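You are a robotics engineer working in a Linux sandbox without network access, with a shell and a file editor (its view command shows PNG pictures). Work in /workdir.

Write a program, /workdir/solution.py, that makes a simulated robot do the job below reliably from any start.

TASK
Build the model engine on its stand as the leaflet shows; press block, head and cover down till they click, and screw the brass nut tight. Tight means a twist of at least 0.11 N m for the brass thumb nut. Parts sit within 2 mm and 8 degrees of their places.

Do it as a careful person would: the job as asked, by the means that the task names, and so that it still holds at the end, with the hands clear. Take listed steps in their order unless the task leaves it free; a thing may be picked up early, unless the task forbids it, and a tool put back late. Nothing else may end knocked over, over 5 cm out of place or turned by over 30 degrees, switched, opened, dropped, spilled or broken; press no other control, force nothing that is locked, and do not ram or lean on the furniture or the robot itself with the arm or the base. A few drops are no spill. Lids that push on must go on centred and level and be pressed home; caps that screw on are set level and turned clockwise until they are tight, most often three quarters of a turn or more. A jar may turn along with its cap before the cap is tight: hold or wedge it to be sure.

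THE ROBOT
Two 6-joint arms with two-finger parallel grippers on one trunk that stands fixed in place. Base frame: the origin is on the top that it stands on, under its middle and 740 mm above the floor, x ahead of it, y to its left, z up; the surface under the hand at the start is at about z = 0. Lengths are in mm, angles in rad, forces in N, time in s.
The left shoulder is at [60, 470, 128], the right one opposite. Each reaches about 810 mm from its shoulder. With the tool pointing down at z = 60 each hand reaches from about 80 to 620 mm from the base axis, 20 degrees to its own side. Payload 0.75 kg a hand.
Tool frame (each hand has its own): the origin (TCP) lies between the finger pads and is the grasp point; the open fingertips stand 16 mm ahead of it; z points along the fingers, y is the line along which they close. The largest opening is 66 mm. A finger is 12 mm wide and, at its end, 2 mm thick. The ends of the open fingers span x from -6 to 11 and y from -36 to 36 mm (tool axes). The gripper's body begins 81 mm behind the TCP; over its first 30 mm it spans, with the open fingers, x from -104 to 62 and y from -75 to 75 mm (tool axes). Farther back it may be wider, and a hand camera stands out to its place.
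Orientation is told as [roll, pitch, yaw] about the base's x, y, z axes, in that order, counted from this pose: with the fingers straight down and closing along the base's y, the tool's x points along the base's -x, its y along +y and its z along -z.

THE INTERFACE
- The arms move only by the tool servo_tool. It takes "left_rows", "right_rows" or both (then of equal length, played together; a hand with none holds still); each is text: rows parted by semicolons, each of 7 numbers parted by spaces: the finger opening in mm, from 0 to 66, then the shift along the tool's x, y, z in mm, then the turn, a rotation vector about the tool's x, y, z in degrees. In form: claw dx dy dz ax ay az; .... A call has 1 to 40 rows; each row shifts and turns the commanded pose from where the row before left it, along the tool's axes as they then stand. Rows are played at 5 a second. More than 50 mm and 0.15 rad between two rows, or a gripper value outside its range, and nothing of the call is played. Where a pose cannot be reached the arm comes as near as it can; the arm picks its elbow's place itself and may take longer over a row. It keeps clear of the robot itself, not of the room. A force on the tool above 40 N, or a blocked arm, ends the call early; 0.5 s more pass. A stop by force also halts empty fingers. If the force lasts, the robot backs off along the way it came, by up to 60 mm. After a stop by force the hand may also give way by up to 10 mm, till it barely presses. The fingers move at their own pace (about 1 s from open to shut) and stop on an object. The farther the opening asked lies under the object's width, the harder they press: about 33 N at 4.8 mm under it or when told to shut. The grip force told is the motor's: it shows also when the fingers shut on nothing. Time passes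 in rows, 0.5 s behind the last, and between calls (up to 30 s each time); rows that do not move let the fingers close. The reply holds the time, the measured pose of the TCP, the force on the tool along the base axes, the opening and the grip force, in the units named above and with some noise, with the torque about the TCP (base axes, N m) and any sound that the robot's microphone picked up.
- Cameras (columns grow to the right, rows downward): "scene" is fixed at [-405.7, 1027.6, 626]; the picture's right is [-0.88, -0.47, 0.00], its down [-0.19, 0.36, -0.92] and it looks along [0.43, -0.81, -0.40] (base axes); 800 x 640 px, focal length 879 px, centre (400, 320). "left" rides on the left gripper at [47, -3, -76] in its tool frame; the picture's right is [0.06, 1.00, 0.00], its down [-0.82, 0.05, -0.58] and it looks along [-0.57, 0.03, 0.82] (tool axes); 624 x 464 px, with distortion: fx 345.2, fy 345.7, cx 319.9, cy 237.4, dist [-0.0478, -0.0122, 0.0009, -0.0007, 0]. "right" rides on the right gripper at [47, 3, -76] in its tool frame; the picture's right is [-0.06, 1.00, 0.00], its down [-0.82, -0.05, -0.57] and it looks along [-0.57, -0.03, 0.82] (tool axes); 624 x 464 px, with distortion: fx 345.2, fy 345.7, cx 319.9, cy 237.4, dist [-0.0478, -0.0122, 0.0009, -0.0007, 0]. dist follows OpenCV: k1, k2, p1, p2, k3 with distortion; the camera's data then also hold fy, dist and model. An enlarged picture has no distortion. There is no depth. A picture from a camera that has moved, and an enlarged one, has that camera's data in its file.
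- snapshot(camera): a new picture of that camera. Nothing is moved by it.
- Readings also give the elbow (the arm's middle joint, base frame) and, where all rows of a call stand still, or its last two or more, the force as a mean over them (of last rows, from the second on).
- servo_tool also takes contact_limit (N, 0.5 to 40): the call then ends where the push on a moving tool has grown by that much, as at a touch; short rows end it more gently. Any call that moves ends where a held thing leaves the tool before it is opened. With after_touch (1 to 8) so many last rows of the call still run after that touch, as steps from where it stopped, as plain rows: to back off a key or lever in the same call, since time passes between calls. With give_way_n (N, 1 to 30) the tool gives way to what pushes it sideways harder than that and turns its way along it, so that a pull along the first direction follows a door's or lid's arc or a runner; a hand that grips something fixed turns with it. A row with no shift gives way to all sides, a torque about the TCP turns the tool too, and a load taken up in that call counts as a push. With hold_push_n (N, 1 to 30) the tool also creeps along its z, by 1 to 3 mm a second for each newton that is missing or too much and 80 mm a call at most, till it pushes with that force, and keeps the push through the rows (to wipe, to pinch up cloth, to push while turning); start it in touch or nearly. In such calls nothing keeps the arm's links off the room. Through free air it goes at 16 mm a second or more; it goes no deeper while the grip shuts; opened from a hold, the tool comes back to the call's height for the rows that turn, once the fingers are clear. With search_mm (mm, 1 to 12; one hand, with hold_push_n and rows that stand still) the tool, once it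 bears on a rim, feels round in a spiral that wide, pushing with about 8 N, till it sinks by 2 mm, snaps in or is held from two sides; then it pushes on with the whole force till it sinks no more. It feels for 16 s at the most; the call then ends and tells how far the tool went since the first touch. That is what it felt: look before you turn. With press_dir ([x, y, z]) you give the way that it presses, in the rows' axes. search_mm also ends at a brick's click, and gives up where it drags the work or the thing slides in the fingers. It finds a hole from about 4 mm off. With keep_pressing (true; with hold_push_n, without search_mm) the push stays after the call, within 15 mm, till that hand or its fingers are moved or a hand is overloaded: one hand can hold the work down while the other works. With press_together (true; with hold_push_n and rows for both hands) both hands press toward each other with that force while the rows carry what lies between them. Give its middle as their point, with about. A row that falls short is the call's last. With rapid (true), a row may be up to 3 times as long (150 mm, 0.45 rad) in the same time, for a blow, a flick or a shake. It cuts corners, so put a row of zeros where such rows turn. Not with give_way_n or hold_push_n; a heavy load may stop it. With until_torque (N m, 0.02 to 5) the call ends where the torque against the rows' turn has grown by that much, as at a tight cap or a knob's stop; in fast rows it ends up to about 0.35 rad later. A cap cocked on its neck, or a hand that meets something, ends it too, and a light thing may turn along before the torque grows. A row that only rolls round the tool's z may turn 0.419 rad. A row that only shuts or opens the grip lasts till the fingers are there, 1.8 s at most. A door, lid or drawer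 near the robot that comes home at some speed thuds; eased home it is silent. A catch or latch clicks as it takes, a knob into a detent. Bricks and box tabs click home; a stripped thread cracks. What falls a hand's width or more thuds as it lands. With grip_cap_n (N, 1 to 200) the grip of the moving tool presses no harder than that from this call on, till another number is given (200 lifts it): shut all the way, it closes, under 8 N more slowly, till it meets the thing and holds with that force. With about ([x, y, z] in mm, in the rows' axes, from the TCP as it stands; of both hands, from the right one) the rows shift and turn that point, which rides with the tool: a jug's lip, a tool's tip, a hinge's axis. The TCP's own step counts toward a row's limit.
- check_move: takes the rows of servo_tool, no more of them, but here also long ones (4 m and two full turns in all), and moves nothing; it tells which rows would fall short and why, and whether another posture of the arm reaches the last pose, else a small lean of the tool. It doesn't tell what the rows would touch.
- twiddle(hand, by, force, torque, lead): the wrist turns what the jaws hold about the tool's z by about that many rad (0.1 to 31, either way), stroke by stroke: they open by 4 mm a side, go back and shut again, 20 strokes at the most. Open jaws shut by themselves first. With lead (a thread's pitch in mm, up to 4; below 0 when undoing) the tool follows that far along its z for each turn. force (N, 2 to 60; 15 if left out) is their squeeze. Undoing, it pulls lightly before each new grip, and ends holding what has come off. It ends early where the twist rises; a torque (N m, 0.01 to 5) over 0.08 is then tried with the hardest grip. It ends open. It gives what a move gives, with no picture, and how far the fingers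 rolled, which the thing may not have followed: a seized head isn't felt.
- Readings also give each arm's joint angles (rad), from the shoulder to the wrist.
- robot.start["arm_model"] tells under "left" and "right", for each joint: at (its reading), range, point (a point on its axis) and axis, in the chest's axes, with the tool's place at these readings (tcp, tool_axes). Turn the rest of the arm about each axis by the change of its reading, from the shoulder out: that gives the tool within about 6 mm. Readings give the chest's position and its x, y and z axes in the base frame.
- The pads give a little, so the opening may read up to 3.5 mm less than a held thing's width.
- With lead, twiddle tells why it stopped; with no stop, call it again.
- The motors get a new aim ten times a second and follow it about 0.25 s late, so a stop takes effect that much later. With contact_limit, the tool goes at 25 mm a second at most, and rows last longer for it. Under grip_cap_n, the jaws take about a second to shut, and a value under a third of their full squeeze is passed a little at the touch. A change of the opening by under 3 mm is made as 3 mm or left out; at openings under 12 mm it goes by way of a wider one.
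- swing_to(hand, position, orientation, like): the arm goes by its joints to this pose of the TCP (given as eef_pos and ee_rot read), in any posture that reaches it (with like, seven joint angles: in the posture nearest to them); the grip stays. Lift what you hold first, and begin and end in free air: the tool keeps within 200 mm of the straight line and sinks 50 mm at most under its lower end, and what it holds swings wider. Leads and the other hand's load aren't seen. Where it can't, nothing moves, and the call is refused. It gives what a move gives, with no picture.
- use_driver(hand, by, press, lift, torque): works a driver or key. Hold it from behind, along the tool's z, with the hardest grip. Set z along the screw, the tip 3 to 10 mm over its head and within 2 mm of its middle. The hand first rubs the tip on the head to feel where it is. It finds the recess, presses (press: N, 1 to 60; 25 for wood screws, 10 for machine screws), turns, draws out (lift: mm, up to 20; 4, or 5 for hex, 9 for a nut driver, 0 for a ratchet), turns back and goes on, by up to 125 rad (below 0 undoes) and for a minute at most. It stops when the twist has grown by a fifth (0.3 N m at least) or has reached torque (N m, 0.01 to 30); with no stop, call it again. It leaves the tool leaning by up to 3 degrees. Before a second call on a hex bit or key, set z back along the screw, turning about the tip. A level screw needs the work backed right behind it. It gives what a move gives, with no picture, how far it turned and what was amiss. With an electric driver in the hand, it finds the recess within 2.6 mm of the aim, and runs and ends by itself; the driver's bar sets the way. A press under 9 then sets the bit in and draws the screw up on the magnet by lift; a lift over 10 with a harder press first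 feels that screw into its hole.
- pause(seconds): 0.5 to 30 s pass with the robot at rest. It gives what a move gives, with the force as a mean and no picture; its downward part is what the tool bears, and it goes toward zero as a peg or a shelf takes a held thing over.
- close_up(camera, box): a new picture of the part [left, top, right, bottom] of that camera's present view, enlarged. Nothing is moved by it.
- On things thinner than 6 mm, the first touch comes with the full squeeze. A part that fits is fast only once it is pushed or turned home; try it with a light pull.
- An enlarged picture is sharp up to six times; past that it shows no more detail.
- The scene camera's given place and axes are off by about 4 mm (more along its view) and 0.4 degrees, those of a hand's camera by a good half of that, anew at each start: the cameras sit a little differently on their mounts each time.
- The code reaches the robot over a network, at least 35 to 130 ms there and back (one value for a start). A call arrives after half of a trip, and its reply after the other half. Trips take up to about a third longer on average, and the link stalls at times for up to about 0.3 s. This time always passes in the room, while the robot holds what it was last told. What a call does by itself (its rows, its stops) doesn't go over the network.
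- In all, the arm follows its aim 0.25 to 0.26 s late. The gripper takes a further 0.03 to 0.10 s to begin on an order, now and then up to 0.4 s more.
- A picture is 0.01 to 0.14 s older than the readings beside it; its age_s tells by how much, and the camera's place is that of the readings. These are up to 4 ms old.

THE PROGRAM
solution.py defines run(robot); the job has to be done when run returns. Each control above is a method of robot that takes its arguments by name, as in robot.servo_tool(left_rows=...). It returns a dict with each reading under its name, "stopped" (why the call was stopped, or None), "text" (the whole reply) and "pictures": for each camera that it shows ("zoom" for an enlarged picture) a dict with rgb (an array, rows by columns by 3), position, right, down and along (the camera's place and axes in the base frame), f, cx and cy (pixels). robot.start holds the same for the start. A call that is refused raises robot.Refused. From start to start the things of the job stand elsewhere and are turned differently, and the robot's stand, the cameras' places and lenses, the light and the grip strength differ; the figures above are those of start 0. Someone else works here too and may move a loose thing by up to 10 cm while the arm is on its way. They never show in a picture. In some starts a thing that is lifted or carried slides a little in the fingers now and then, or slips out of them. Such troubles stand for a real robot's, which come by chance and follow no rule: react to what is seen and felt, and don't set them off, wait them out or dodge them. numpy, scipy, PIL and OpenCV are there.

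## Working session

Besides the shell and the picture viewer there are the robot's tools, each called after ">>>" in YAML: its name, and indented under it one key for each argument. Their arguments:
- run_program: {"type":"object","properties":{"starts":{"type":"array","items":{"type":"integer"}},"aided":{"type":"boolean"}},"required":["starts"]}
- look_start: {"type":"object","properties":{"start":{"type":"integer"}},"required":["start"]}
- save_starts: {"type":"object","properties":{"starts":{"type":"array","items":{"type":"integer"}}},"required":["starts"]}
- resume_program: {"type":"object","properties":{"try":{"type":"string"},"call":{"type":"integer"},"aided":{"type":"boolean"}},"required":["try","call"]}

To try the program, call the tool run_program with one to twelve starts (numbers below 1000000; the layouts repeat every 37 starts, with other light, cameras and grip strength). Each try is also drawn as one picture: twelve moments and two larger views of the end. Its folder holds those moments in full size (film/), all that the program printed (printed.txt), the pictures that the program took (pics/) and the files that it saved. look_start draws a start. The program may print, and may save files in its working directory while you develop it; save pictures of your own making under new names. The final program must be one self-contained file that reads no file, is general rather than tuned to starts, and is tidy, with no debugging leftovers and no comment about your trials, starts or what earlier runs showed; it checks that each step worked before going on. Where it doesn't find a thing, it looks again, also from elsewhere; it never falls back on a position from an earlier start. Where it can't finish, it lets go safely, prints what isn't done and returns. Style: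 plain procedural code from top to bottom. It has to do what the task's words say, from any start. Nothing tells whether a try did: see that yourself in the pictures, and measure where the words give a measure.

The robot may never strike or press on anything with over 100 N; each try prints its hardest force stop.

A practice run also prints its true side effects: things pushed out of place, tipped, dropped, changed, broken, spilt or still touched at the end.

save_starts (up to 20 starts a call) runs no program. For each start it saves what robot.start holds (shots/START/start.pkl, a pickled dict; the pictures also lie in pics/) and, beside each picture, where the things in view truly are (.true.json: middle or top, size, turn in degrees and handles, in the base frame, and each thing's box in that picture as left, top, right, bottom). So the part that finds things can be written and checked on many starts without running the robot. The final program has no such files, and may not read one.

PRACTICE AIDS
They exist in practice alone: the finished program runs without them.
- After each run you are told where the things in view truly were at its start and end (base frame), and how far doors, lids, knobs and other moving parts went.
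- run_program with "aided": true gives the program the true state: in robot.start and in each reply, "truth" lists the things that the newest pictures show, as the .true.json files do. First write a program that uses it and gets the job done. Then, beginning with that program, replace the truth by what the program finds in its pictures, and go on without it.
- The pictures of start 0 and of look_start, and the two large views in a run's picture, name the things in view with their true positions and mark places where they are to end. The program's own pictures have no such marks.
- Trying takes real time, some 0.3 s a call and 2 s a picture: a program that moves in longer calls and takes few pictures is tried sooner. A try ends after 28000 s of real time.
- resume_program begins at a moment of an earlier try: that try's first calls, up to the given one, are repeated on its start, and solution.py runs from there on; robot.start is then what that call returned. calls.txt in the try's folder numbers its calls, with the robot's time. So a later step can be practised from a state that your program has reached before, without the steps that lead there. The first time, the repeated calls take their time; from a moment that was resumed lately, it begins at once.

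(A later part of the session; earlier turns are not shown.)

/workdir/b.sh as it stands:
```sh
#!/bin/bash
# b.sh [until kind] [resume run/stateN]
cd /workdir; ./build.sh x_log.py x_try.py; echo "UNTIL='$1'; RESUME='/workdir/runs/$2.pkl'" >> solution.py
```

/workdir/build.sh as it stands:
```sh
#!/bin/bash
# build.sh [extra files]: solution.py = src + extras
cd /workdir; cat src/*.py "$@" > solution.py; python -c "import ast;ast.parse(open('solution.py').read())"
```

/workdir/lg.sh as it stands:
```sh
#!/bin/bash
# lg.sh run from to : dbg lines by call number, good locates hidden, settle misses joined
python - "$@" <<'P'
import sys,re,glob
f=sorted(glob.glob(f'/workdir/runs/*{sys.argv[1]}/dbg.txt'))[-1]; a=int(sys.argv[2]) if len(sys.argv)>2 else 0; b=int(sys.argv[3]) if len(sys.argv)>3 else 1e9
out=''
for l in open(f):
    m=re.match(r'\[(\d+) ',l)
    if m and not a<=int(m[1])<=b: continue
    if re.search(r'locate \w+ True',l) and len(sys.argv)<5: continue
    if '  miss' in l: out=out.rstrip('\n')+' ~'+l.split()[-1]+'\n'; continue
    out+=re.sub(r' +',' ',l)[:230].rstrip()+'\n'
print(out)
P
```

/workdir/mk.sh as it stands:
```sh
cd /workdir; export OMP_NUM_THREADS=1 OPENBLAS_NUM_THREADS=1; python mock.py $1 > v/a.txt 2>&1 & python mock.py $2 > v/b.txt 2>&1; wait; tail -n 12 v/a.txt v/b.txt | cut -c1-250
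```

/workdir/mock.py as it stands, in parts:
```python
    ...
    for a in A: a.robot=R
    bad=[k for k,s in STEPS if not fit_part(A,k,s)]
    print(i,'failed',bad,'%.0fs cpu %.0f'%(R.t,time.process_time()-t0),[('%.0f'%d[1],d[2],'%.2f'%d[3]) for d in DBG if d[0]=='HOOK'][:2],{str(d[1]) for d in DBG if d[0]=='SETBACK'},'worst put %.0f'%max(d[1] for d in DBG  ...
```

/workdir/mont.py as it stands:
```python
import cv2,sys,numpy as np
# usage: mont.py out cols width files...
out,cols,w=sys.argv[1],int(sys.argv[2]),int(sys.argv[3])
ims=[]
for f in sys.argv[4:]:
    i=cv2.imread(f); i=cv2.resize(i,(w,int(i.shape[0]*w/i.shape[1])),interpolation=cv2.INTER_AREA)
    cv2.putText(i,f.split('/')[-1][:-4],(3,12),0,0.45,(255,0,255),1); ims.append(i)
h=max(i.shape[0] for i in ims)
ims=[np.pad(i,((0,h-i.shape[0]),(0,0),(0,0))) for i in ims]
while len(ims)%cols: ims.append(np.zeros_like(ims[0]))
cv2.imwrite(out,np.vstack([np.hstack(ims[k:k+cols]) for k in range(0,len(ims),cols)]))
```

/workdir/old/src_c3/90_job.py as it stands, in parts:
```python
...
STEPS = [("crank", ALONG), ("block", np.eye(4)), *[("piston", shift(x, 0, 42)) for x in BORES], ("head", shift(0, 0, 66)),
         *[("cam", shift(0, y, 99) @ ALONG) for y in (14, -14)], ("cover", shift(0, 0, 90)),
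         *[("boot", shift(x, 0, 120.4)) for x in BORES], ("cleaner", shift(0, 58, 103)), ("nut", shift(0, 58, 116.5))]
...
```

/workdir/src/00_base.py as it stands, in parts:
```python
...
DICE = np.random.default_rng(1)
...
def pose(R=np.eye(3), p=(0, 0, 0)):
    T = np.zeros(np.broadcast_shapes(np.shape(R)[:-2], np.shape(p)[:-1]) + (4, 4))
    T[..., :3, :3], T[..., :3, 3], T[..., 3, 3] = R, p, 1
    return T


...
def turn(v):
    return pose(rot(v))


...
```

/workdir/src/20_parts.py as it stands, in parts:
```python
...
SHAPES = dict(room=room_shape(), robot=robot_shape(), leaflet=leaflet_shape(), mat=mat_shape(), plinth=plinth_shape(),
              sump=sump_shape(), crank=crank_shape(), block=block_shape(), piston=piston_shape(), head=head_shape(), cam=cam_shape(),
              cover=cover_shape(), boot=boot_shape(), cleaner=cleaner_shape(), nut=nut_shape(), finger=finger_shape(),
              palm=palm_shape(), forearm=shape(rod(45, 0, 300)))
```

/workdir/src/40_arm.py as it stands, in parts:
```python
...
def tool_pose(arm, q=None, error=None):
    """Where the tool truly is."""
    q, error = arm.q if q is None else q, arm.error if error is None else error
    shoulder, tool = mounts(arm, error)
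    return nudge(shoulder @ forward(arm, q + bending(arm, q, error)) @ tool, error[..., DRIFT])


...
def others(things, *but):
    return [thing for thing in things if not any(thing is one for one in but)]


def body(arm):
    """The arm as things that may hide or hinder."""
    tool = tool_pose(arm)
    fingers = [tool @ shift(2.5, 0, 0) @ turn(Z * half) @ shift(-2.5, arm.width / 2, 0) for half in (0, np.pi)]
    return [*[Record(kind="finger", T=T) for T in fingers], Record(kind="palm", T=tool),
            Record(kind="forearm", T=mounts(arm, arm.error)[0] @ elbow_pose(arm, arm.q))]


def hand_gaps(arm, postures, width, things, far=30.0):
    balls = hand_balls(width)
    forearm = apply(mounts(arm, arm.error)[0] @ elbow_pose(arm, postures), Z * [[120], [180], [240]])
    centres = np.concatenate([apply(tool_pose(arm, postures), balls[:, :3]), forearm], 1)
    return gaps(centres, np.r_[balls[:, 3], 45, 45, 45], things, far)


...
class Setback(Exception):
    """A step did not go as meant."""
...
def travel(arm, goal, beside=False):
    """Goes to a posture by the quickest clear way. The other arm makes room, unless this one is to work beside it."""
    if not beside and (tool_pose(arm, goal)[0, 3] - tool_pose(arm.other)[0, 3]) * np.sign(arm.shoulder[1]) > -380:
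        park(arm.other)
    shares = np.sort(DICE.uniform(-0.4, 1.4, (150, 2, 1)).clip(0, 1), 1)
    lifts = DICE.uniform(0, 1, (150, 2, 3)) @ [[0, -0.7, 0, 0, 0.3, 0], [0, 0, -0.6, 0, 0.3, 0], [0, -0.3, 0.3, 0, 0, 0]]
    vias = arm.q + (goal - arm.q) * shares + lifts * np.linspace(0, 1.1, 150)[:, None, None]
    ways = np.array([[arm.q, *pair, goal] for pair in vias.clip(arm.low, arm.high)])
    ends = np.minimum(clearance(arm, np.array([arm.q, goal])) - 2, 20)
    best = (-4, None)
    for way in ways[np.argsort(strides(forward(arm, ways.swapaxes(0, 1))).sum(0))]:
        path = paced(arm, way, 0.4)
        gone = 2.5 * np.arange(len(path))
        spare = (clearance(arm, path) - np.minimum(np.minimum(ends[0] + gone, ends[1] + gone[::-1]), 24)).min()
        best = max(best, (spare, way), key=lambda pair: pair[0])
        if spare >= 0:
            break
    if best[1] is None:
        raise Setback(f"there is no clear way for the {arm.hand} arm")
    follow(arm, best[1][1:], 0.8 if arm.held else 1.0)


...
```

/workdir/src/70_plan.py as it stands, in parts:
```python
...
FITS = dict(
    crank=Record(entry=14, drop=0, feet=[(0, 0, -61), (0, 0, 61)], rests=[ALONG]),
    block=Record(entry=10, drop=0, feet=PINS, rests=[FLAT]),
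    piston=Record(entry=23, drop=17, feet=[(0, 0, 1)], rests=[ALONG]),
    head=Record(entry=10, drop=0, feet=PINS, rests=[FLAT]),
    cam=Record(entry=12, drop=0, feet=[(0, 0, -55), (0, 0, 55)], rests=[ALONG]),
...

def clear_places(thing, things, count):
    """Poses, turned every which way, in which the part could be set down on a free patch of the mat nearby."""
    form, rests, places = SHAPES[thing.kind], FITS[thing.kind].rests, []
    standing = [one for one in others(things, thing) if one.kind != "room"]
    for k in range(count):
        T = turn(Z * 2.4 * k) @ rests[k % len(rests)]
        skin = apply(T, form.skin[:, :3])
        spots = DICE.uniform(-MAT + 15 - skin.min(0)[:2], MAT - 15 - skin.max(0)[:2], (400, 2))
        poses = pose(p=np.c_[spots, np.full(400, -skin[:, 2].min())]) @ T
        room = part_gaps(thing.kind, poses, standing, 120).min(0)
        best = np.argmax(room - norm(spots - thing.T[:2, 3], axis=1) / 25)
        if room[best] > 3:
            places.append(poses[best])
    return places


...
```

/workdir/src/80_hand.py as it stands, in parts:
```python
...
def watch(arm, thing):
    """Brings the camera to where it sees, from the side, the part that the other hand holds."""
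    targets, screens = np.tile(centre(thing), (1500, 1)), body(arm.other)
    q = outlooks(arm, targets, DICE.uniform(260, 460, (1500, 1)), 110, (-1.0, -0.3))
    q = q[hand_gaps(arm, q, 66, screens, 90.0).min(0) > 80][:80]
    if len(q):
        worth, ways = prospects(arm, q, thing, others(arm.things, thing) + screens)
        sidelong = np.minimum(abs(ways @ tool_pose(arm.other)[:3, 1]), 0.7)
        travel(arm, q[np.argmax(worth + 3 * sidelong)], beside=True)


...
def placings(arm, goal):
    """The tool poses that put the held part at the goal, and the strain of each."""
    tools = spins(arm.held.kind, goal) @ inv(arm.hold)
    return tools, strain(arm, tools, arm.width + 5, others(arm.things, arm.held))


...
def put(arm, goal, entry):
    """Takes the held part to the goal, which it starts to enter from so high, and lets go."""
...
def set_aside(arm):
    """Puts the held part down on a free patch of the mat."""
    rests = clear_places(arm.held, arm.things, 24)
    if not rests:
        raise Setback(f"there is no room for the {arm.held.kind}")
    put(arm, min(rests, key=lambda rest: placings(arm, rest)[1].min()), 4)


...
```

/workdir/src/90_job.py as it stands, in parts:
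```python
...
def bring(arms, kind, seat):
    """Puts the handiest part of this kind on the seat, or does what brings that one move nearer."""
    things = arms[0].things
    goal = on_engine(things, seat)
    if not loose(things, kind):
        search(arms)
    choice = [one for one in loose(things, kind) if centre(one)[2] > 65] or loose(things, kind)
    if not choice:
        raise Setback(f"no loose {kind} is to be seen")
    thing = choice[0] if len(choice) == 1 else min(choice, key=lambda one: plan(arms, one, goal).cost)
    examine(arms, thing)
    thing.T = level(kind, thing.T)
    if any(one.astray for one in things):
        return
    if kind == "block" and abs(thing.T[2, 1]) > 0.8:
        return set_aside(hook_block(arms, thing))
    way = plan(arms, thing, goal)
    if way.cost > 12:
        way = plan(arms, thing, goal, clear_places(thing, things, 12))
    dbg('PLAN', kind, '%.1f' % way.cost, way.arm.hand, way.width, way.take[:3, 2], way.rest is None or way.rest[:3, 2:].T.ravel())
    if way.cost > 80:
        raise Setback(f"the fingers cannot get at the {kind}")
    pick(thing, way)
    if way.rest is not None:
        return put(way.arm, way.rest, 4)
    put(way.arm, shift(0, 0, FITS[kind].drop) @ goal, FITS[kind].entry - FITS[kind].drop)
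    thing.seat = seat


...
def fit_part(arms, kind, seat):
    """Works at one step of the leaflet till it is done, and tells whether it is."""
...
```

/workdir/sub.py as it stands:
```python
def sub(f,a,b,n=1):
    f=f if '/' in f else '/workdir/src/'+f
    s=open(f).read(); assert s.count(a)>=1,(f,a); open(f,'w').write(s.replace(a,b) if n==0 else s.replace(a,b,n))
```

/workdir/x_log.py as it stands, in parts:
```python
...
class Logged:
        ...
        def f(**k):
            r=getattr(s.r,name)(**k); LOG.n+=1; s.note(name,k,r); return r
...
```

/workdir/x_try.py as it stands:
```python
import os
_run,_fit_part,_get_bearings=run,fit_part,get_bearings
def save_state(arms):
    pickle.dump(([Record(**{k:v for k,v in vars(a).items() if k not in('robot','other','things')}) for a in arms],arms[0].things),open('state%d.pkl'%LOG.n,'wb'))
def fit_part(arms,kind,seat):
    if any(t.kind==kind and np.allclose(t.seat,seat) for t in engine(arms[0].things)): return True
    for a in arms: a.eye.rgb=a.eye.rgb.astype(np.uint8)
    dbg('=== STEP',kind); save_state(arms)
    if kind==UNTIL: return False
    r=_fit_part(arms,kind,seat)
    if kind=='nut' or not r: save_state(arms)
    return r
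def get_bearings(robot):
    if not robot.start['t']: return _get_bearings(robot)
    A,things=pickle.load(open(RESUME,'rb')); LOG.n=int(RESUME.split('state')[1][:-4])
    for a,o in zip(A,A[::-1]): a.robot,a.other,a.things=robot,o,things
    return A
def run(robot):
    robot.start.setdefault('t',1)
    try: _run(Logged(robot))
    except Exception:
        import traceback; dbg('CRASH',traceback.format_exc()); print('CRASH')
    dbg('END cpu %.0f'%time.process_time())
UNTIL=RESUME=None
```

```bash
cd /workdir; cat v/a.txt v/b.txt | cut -c1-400; top -bn1 | head -10
```

```text
0 failed ['piston', 'piston', 'piston', 'head', 'cam', 'cam', 'cover', 'boot', 'boot', 'boot', 'boot', 'cleaner', 'nut'] 225s cpu 471 [('2', 'left', '0.55')] {'there is no clear way for the right arm', 'the piston cannot be put there as it is held'} worst put inf
3 failed [] 865s cpu 94 [('3', 'left', '1.05')] set() worst put 6
2 failed ['cleaner', 'nut'] 888s cpu 136 [('2', 'left', '0.55')] {'search', 'there is no clear way for the left arm'} worst put 6
34 failed [] 797s cpu 71 [('2', 'left', '0.55')] set() worst put 6
top - 08:10:35 up  2:50,  0 users,  load average: 1.09, 1.26, 1.13
Tasks: 84 total, 2 running, 82 sleep, 0 d-sleep, 0 stopped, 0 zombie
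%Cpu(s): 50.0 us,  2.4 sy,  0.0 ni, 47.6 id,  0.0 wa,  0.0 hi,  0.0 si,  0.0 st 
MiB Mem :   3984.7 total,   3232.1 free,    625.8 used,    353.1 buff/cache     
MiB Swap:      0.0 total,      0.0 free,      0.0 used.   3358.9 avail Mem 

  PID USER      PR  NI    VIRT    RES    SHR S  %CPU  %MEM     TIME+ COMMAND
 4747 agent     20   0  677724 363460  53848 R 100.0   8.9   9:37.02 python3.13
    1 root      10 -10   65964  13488   9900 S   0.0   0.3   0:36.07 process_a+
    2 root      20   0       0      0      0 S   0.0   0.0   0:00.00 kthreadd
```

```bash
cd /workdir; kill -- -$(cat /tmp/bash_jobs.1000/631d91c5036e/pid); cat > t1.py <<'E'
src=open('mock.py').read()
pre,main=src.split("if __name__=='__main__':")
exec(pre)
_travel=travel
def travel(arm,goal,beside=False):
    try: _travel(arm,goal,beside)
    except Setback as e:
        th=others(arm.things,arm.held)+body(arm.other)
        print(e,'beside',beside,'held',arm.held and arm.held.kind,arm.q,goal,tool_pose(arm)[:3,3],tool_pose(arm,goal)[:3,3],'other',tool_pose(arm.other)[:3,3])
        g=hand_gaps(arm,np.linspace(arm.q,goal,9),arm.width,th)
        for t,r in zip(th,g):
            if r.min()<24: print(t.kind,r.round())
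        import traceback; print([f.name for f in traceback.extract_stack()][-6:]); os._exit(0)
exec('if 1:'+main)
E
export OMP_NUM_THREADS=1 OPENBLAS_NUM_THREADS=1; timeout 300 python -u t1.py 0 > v/a.txt & timeout 300 python -u t1.py 9 > v/b.txt; wait; cat v/a.txt v/b.txt
```

```text
there is no clear way for the right arm beside True held None [ 0.35 -0.3   1.75 -0.    1.55 -1.05] [ 0.69  0.47  0.9   0.79  1.92 -1.65] [376.06 115.75 259.17] [ 92.81  96.16 272.15] other [-12.33 -76.03 179.34]
room [30. 30. 25. 18. 20. 27. 30. 30. 30.]
['<module>', 'fit_part', 'bring', 'put', 'watch', 'travel']
there is no clear way for the right arm beside True held None [ 0.35 -0.3   1.75  0.    1.55 -1.2 ] [ 0.75  0.41  0.93  0.71  1.88 -1.58] [374.27 112.27 260.17] [ 84.36  72.97 282.8 ] other [-12.33 -76.03 179.34]
room [30. 30. 29. 18. 14. 16. 21. 30. 30.]
['<module>', 'fit_part', 'bring', 'put', 'watch', 'travel']
```

```bash
cd /workdir && python - <<'E'
from sub import sub
sub('40_arm.py','''    shares = np.sort(DICE.uniform(-0.4, 1.4, (150, 2, 1)).clip(0, 1), 1)
    lifts = DICE.uniform(0, 1, (150, 2, 3)) @ [[0, -0.7, 0, 0, 0.3, 0], [0, 0, -0.6, 0, 0.3, 0], [0, -0.3, 0.3, 0, 0, 0]]
    vias = arm.q + (goal - arm.q) * shares + lifts * np.linspace(0, 1.1, 150)[:, None, None]
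''','''    shares = np.sort(DICE.uniform(-0.4, 1.4, (200, 2, 1)).clip(0, 1), 1)
    lifts = DICE.uniform(0, 1, (200, 2, 3)) @ [[0, -0.7, 0, 0, 0.3, 0], [0, 0, -0.6, 0, 0.3, 0], [0, -0.3, 0.3, 0, 0, 0]]
    lifts[::3] = DICE.normal((0, -0.5, 0.5, 0, 0, 0), (0.3, 0.2, 0.3, 0.4, 0.4, 0.6), (67, 1, 6))
    vias = arm.q + (goal - arm.q) * shares + lifts * np.linspace(0, 1.1, 200)[:, None, None]
''')
sub('40_arm.py','best = (-4, None)','best = (-7, None)')
sub('70_plan.py','def clear_places(thing, things, count):','def clear_places(thing, things, rests, count):')
sub('70_plan.py','form, rests, places = SHAPES[thing.kind], FITS[thing.kind].rests, []','form, places = SHAPES[thing.kind], []')
sub('90_job.py','clear_places(thing, things, 12)','clear_places(thing, things, FITS[kind].rests, 12)')
sub('80_hand.py','''    """Puts the held part down on a free patch of the mat."""
    rests = clear_places(arm.held, arm.things, 24)
    if not rests:
        raise Setback(f"there is no room for the {arm.held.kind}")
    put(arm, min(rests, key=lambda rest: placings(arm, rest)[1].min()), 4)
''','''    """Puts the held part down on a free patch of the mat: the way it rests best, or else as the grip allows."""
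    for rests in FITS[arm.held.kind].rests, [turn(Y * np.pi / 4)], [pose(arm.held.T[:3, :3])]:
        places = clear_places(arm.held, arm.things, rests, 24)
        costs = [placings(arm, place)[1].min() for place in places]
        if min(costs, default=np.inf) < 30:
            return put(arm, places[np.argmin(costs)], 4)
    raise Setback(f"there is no room to put the {arm.held.kind} down")
''')
sub('80_hand.py','''        travel(arm, q[np.argmax(worth + 3 * sidelong)], beside=True)
''','''        travel(arm, q[np.argmax(worth + 3 * sidelong - ways[:, 2])], beside=True)
''')
sub('./mock.py',"bad=[k for k,s in STEPS if not fit_part(A,k,s)]","bad=next((k for k,s in STEPS if not fit_part(A,k,s)),None)")
E
./b.sh piston; timeout 550 bash mk.sh "0 9 14" "2 4 17"
```

```text
==> v/a.txt <==
0 failed None 883s cpu 124 [('2', 'left', '0.55')] set() worst put 6
9 failed None 853s cpu 114 [('3', 'left', '1.05')] set() worst put 6
14 failed None 828s cpu 79 [('3', 'left', '0.55')] set() worst put 6

==> v/b.txt <==
2 failed None 942s cpu 136 [('2', 'left', '0.55')] set() worst put 6
4 failed None 944s cpu 121 [('2', 'left', '0.65')] set() worst put 6
17 failed None 895s cpu 121 [('2', 'left', '0.85')] set() worst put 6
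```

>>> run_program:
  starts: [0,3]
  aided: true

```text
start 0: the program ran to its end; ended at 281 s after 177 calls; force stops 0; side effects: none; picture: runs/018_start0/film.png
truly, at the start (base frame, mm): crankshaft middle [185.0, 223.0, 34.0], turned -90.0 degrees; piston middle [66.0, 290.0, 14.0], turned 102.0 degrees; piston middle [112.0, 242.0, 36.0], turned -90.0 degrees; piston middle [64.0, 228.0, 23.0], turned -28.0 degrees; piston middle [77.0, 156.0, 22.0], turned -12.0 degrees; camshaft middle [95.0, -313.0, 16.0], turned 180.0 degrees; camshaft middle [208.0, -209.0, 25.0], turned -90.0 degrees; spark plug boot middle [288.0, -261.0, 23.0], turned 173.0 degrees; spark plug boot middle [146.0, -200.0, 23.0], turned 9.0 degrees; spark plug boot middle [33.0, -257.0, 13.0], turned -115.0 degrees; air cleaner middle [327.0, -319.0, 16.0], turned -63.0 degrees; cylinder block middle [305.0, 200.0, 37.0], turned -79.0 degrees; cylinder head middle [311.0, 45.0, 39.0], turned -90.0 degrees; cam cover middle [297.0, -144.0, 24.0], turned 60.0 degrees; brass thumb nut middle [262.0, -303.0, 17.0], turned 119.0 degrees; engine leaflet middle [492.0, 13.0, 133.0], turned -89.0 degrees
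truly, at the end (base frame, mm): crankshaft middle [148.0, 6.0, 68.0], turned -90.0 degrees; piston middle [66.0, 290.0, 14.0], turned 102.0 degrees; piston middle [112.0, 242.0, 36.0], turned -90.0 degrees; piston middle [64.0, 228.0, 23.0], turned -28.0 degrees; piston middle [77.0, 156.0, 22.0], turned -12.0 degrees; camshaft middle [95.0, -313.0, 16.0], turned 180.0 degrees; camshaft middle [208.0, -208.0, 25.0], turned -90.0 degrees; spark plug boot middle [73.0, -125.0, 23.0], turned 45.0 degrees; spark plug boot middle [288.0, -261.0, 23.0], turned 173.0 degrees; spark plug boot middle [146.0, -200.0, 23.0], turned 9.0 degrees; spark plug boot middle [33.0, -257.0, 13.0], turned -115.0 degrees; air cleaner middle [327.0, -319.0, 16.0], turned -63.0 degrees; cylinder block middle [148.0, 5.0, 106.0], turned -90.0 degrees; cylinder head middle [311.0, 45.0, 39.0], turned -90.0 degrees; cam cover middle [297.0, -144.0, 24.0], turned 59.0 degrees; brass thumb nut middle [262.0, -303.0, 17.0], turned 119.0 degrees
Not done: piston, piston, piston, piston, head, cam, cam, cover, boot, boot, boot, boot, cleaner, nut

start 3: the program ran to its end; ended at 359 s after 219 calls; force stops 0; side effects: none; picture: runs/018_start3/film.png
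truly, at the start (base frame, mm): crankshaft middle [313.0, 247.0, 28.0], turned 85.0 degrees; piston middle [212.0, 290.0, 36.0], turned -90.0 degrees; piston middle [212.0, 242.0, 36.0], turned -90.0 degrees; piston middle [140.0, 122.0, 11.0], turned 9.0 degrees; piston middle [364.0, -70.0, 21.0], turned -117.0 degrees; camshaft middle [199.0, -329.0, 14.0], turned -158.0 degrees; camshaft middle [308.0, -208.0, 25.0], turned -90.0 degrees; spark plug boot middle [235.0, -115.0, 23.0], turned 115.0 degrees; spark plug boot middle [157.0, -144.0, 13.0], turned -67.0 degrees; spark plug boot middle [267.0, -243.0, 23.0], turned 165.0 degrees; spark plug boot middle [235.0, -248.0, 23.0], turned -64.0 degrees; air cleaner middle [482.0, -278.0, 14.0], turned -153.0 degrees; cylinder block middle [425.0, 198.0, 37.0], turned 88.0 degrees; cylinder head middle [411.0, 45.0, 39.0], turned -90.0 degrees; cam cover middle [420.0, -135.0, 24.0], turned -90.0 degrees; brass thumb nut middle [294.0, -303.0, 17.0], turned 100.0 degrees
truly, at the end (base frame, mm): crankshaft middle [248.0, 5.0, 68.0], turned -90.0 degrees; piston middle [212.0, 290.0, 36.0], turned -90.0 degrees; piston middle [212.0, 242.0, 36.0], turned -90.0 degrees; piston middle [140.0, 122.0, 11.0], turned 9.0 degrees; piston middle [364.0, -70.0, 21.0], turned -117.0 degrees; camshaft middle [199.0, -329.0, 14.0], turned -158.0 degrees; camshaft middle [308.0, -208.0, 25.0], turned -90.0 degrees; spark plug boot middle [235.0, -115.0, 23.0], turned 115.0 degrees; spark plug boot middle [157.0, -144.0, 13.0], turned -67.0 degrees; spark plug boot middle [267.0, -243.0, 23.0], turned 165.0 degrees; spark plug boot middle [235.0, -248.0, 23.0], turned -64.0 degrees; air cleaner middle [482.0, -278.0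, 14.0], turned -153.0 degrees; cylinder block middle [248.0, 5.0, 106.0], turned -90.0 degrees; cylinder head middle [411.0, 45.0, 39.0], turned -90.0 degrees; cam cover middle [420.0, -135.0, 24.0], turned -90.0 degrees; brass thumb nut middle [294.0, -303.0, 17.0], turned 100.0 degrees
Not done: piston, piston, piston, piston, head, cam, cam, cover, boot, boot, boot, boot, cleaner, nut
```

```bash
cd /workdir; ./lg.sh 018_start3 33 400 | cut -c1-140; ./lg.sh 018_start0 70 140 | cut -c1-140
```

```text
[38 87] examine crank [ 0.19 0.46 455.96 0.07] [-242.63 -6.66 17.5 ] [0.02 0.1 0.12]
[38 87] SETBACK the crank is not where it was
[50 102] stray? piston [-68.72 -20.22 10.46] False
[50 102] stock crank (array([-242.65, -6.74, 17.36]), 0.28)
[56 112] stray? piston [-68.72 -20.22 10.46] False
[56 112] examine crank [ 0.38 0.53 529.97 -0.07] [-242.2 -6.66 17.51] [0.45 0.08 0.15]
[56 112] PLAN crank 8.4 left 27 [ 0.07 -0.01 -1. ] True
[59 119] refit crank 1 0.57 277 [-0.12 0.01 0.86 -0.59 -7.05 0.72] ~2.95 ~1.65 ~0.66 ~1.37 ~1.14 ~0.20
[66 128] take [-0.14 -0.1 0.28 1.99 -5.77 -3.84]
[68 130] width 26.4 33.1
[69 132] put 6.8454429738070175
[75 147] refit crank 2 0.53 472 [ -0.18 0.33 -1.08 -0.07 -13.32 -1.72]
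[80 150] refit crank 2 0.48 423 [-0.04 -0.19 -0.2 -0.4 0.6 0.03] ~2.18 ~0.65 ~0.90 ~0.60 ~0.50
[85 157] down 11.0 [ 0.63 0.42 12.42 0.59 -7.24 1.12] 2.9
[86 159] down 4.5 [ -0.26 0.08 4.33 3.34 -12.45 2.15] 2.6
[87 161] down -2.0 [ 0.09 0.58 -0.74 1.24 -5.31 -1.95] 3.4
[98 177] engine 0.56 568 [-0.25 -0.01 0.55]
[98 177] refit crank 2 0.46 440 [ 0.01 -0.26 0.26 -2.96 5.06 0.6 ]
[98 177] inspect [ 0.2 0.3 -0.37] tilt 0.001
[98 177] === STEP block
[104 186] examine block [ 0.7 0.47 265.44 -0. ] [-191.98 133.6 26.45] [ 2.56 65.49 0.22]
[104 186] HOOK 1.94599271267407 left 0.55
[107 193] refit block 1 0.42 94 [ 0.77 0.64 -0.05 4.55 0.93 3.49] ~0.85 ~0.58
[110 197] take [-0.12 0.56 -0.36 -0.15 1.69 0.72]
[113 202] width 5.2 33.1
[113 202] SETBACK the fingers missed the block
[123 216] stray? piston [-68.72 -20.22 10.46] False
[123 216] examine block [ 0.82 0.73 273.37 -0. ] [-183.97 31.04 26.76] [ 7.44 -103.4 0.15]
[123 216] HOOK 2.561588398069938 left 0.8500000000000001
[126 221] refit block 1 0.76 174 [ 0.25 -0.23 0.68 1.06 1.06 -5.25] ~1.31 ~0.56 ~0.90 ~0.59
[131 227] take [ 0.42 -0.4 -0.59 6.35 1.21 -0.75]
[134 232] width 16.7 33.1
[135 234] put 0.15389032307854802
[142 254] refit block 2 0.72 257 [ -1.09 0.29 -5.16 12.27 -12.31 -2.11]
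[147 257] refit block 2 0.73 257 [ 0.4 -0.2 -0.15 0.34 0.77 2.22] ~3.82 ~1.15 ~1.00 ~1.02 ~0.44
[152 264] down 1.0 [-0.46 -0.91 2.8 9.74 -7.67 0.14] 2.9
[153 265] down -2.0 [-0.48 -0.82 -0.27 4.09 -3.35 -0.03] 0.6
[164 280] stray? piston [-68.72 -20.22 10.46] False
[164 280] examine block [ 0.68 0.56 421.15 1. ] [-205.2 67.85 -0.79] [-0.56 0.41 -0.43]
[164 280] PLAN block 2.0 left 54 [ 0.13 -0.14 -0.98] True
[167 286] refit block 1 0.71 157 [ 0.41 -0.39 0.81 7.21 -1.35 1.15] ~2.02 ~0.59 ~0.76
[171 292] take [ 0.68 0.13 -0.6 -5.99 -2.53 8.22]
[173 294] width 53.7 33.1
[174 296] put 0.48224549803951866
[180 306] refit block 2 0.63 349 [-1.48 0.15 0.45 -5.33 3.59 4.42]
[185 309] refit block 2 0.48 270 [ 0.62 -0.21 -0.62 2.74 -1.6 2.39] ~2.94 ~1.10 ~1.03 ~1.47 ~1.02 ~0.24
[191 317] down 7.0 [ 0.47 -0.01 9.55 1.15 -6.19 1.52] 1.9
[192 319] down 2.5 [ 0.44 -0.02 6.37 3.08 -6.28 1.59] 2.2
[193 321] down -2.0 [ 0.01 -0.05 2.97 3.92 -8.34 1.34] 4.2
[204 336] stray? boot [119.51 -85.03 13.07] True
[204 336] engine 0.45 315 [-0.6 -0.06 -4.27]
[204 336] refit block 2 0.53 415 [-0.3 -0.21 -2.02 -8.92 8.63 -1.73]
[204 336] inspect [ 0.27 -0.11 0.94] tilt 0.005 ~0.98 ~0.92
[211 348] press 10 [-0.06 0.32 1.07 1.1 -3.01 -2.25] [-0.8, 3.3, 3.4]
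[212 349] press 17 [-0.26 0.41 0.96 1.09 -5.05 -0.37] [4.5, -9.9, 17.6]
[213 350] press 23 [-0.46 0.22 0.67 3.11 -5.13 -0.42] [0.0, 0.9, 15.3]
[214 351] press 28 [-0.17 0.31 -0.05 2.03 -7.09 -0.56] snap [2.2, -4.5, 24.8]
[219 359] === STEP piston
[219 359] END cpu 79

[79 138] engine 0.56 567 [-0.25 0.04 1.08]
[79 138] refit crank 2 0.43 425 [-0.83 0.08 0.17 -9.33 2.78 1.6 ]
[79 138] inspect [-1.46 -0.38 0.26] tilt 0.003
[79 138] === STEP block
[85 146] examine block [ 0.75 0.6 332.62 -0. ] [-202.48 122.04 27.47] [-0.05 0.45 1.17]
[85 146] HOOK 1.8449385901379567 left 0.55
[88 151] refit block 1 0.75 132 [-0.21 0.31 -0.46 -5.72 1.28 2.16] ~1.46 ~1.23 ~1.07 ~0.09
[93 157] take [ 0.02 0.04 -0.19 0.64 -1.8 1.91]
[96 161] width 17.9 33.1
[97 163] put 0.2038753159820686
[104 184] refit block 2 0.64 327 [-0.21 -0.34 -1.29 17.76 8.93 -1.61]
[109 187] refit block 2 0.66 338 [ 0.22 -0.06 0.13 1.17 1.07 -2.22] ~3.29 ~1.29 ~0.53 ~0.49
[113 192] down 1.0 [ 1.02 -0.25 3.3 14.84 -2.23 2.07] 3.0
[114 194] down -2.0 [-0.13 -0.98 -0.53 6.43 0.09 1.71] 9.8
[124 208] examine block [ 0.69 0.58 401.55 1. ] [-204.51 105.05 -0.56] [ 0.34 -0.1 0.09]
[124 208] PLAN block 2.0 left 54 [ 0. -0. -1.] True
[127 214] refit block 1 0.70 150 [ 0.18 -0.2 0.54 2.17 4.4 1.37] ~1.26 ~0.90 ~0.34
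[131 218] take [-0.02 0.03 0.88 5.28 -4.52 -3.69]
[133 221] width 53.8 33.1
[134 223] put 0.5480701267588508
[140 232] refit block 2 0.48 267 [ 0.49 0.77 -0.37 10.83 -2.72 -15.51]
```

```bash
cd /workdir && python mont.py v/a.png 4 400 runs/018_start3/s0038* runs/018_start3/s0104* runs/018_start3/s0107* runs/018_start3/s0123_0* runs/018_start3/s0080* runs/018_start3/s0185* runs/018_start3/s0204*
```

```text
(no output)
```

View /workdir/v/a.png

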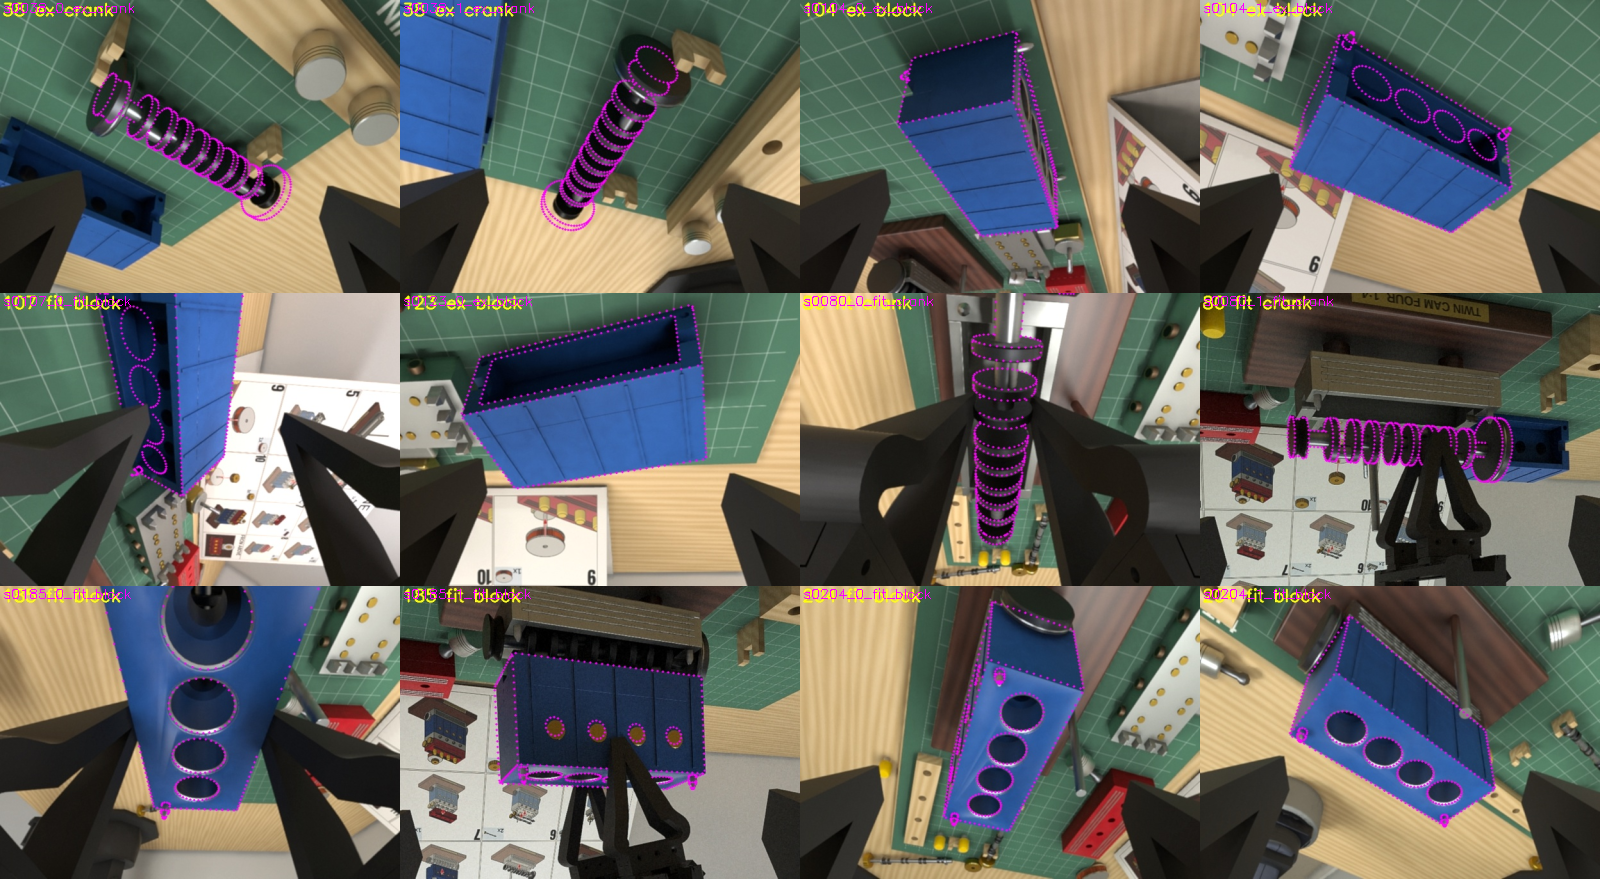

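```bash
cd /workdir && ls && wc -l src/* && cat b.sh lg.sh
```

```text
an1.py
an2.py
an3.py
an4.py
an5.py
an6.py
b.sh
build.sh
cache
dev.py
dims.py
ev.py
ev.sh
exp1.py
exp2.py
exp3.py
exp4.py
fingers.py
lg.sh
loc007.pkl
mk.sh
mkcache.py
mkthings.py
mock.py
models.tpl
mont.py
old
orth.py
pics
plot.py
runs
shots
solution.py
src
start0
sub.py
survey.py
survey2.py
sv.py
t1.py
t2.py
tri.py
v
views009.pkl
x_exp.py
x_log.py
x_survey.py
x_try.py
   97 src/00_base.py
  131 src/10_shape.py
  142 src/20_parts.py
  138 src/30_vision.py
  285 src/40_arm.py
  192 src/50_see.py
  176 src/60_find.py
  125 src/70_plan.py
  182 src/75_look.py
  189 src/80_hand.py
  101 src/90_job.py
 1758 total
#!/bin/bash
# b.sh [until kind] [resume run/stateN]
cd /workdir; ./build.sh x_log.py x_try.py; echo "UNTIL='$1'; RESUME='/workdir/runs/$2.pkl'" >> solution.py
#!/bin/bash
# lg.sh run from to : dbg lines by call number, good locates hidden, settle misses joined
python - "$@" <<'P'
import sys,re,glob
f=sorted(glob.glob(f'/workdir/runs/*{sys.argv[1]}/dbg.txt'))[-1]; a=int(sys.argv[2]) if len(sys.argv)>2 else 0; b=int(sys.argv[3]) if len(sys.argv)>3 else 1e9
out=''
for l in open(f):
    m=re.match(r'\[(\d+) ',l)
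    if m and not a<=int(m[1])<=b: continue
    if re.search(r'locate \w+ True',l) and len(sys.argv)<5: continue
    if '  miss' in l: out=out.rstrip('\n')+' ~'+l.split()[-1]+'\n'; continue
    out+=re.sub(r' +',' ',l)[:230].rstrip()+'\n'
print(out)
P
```

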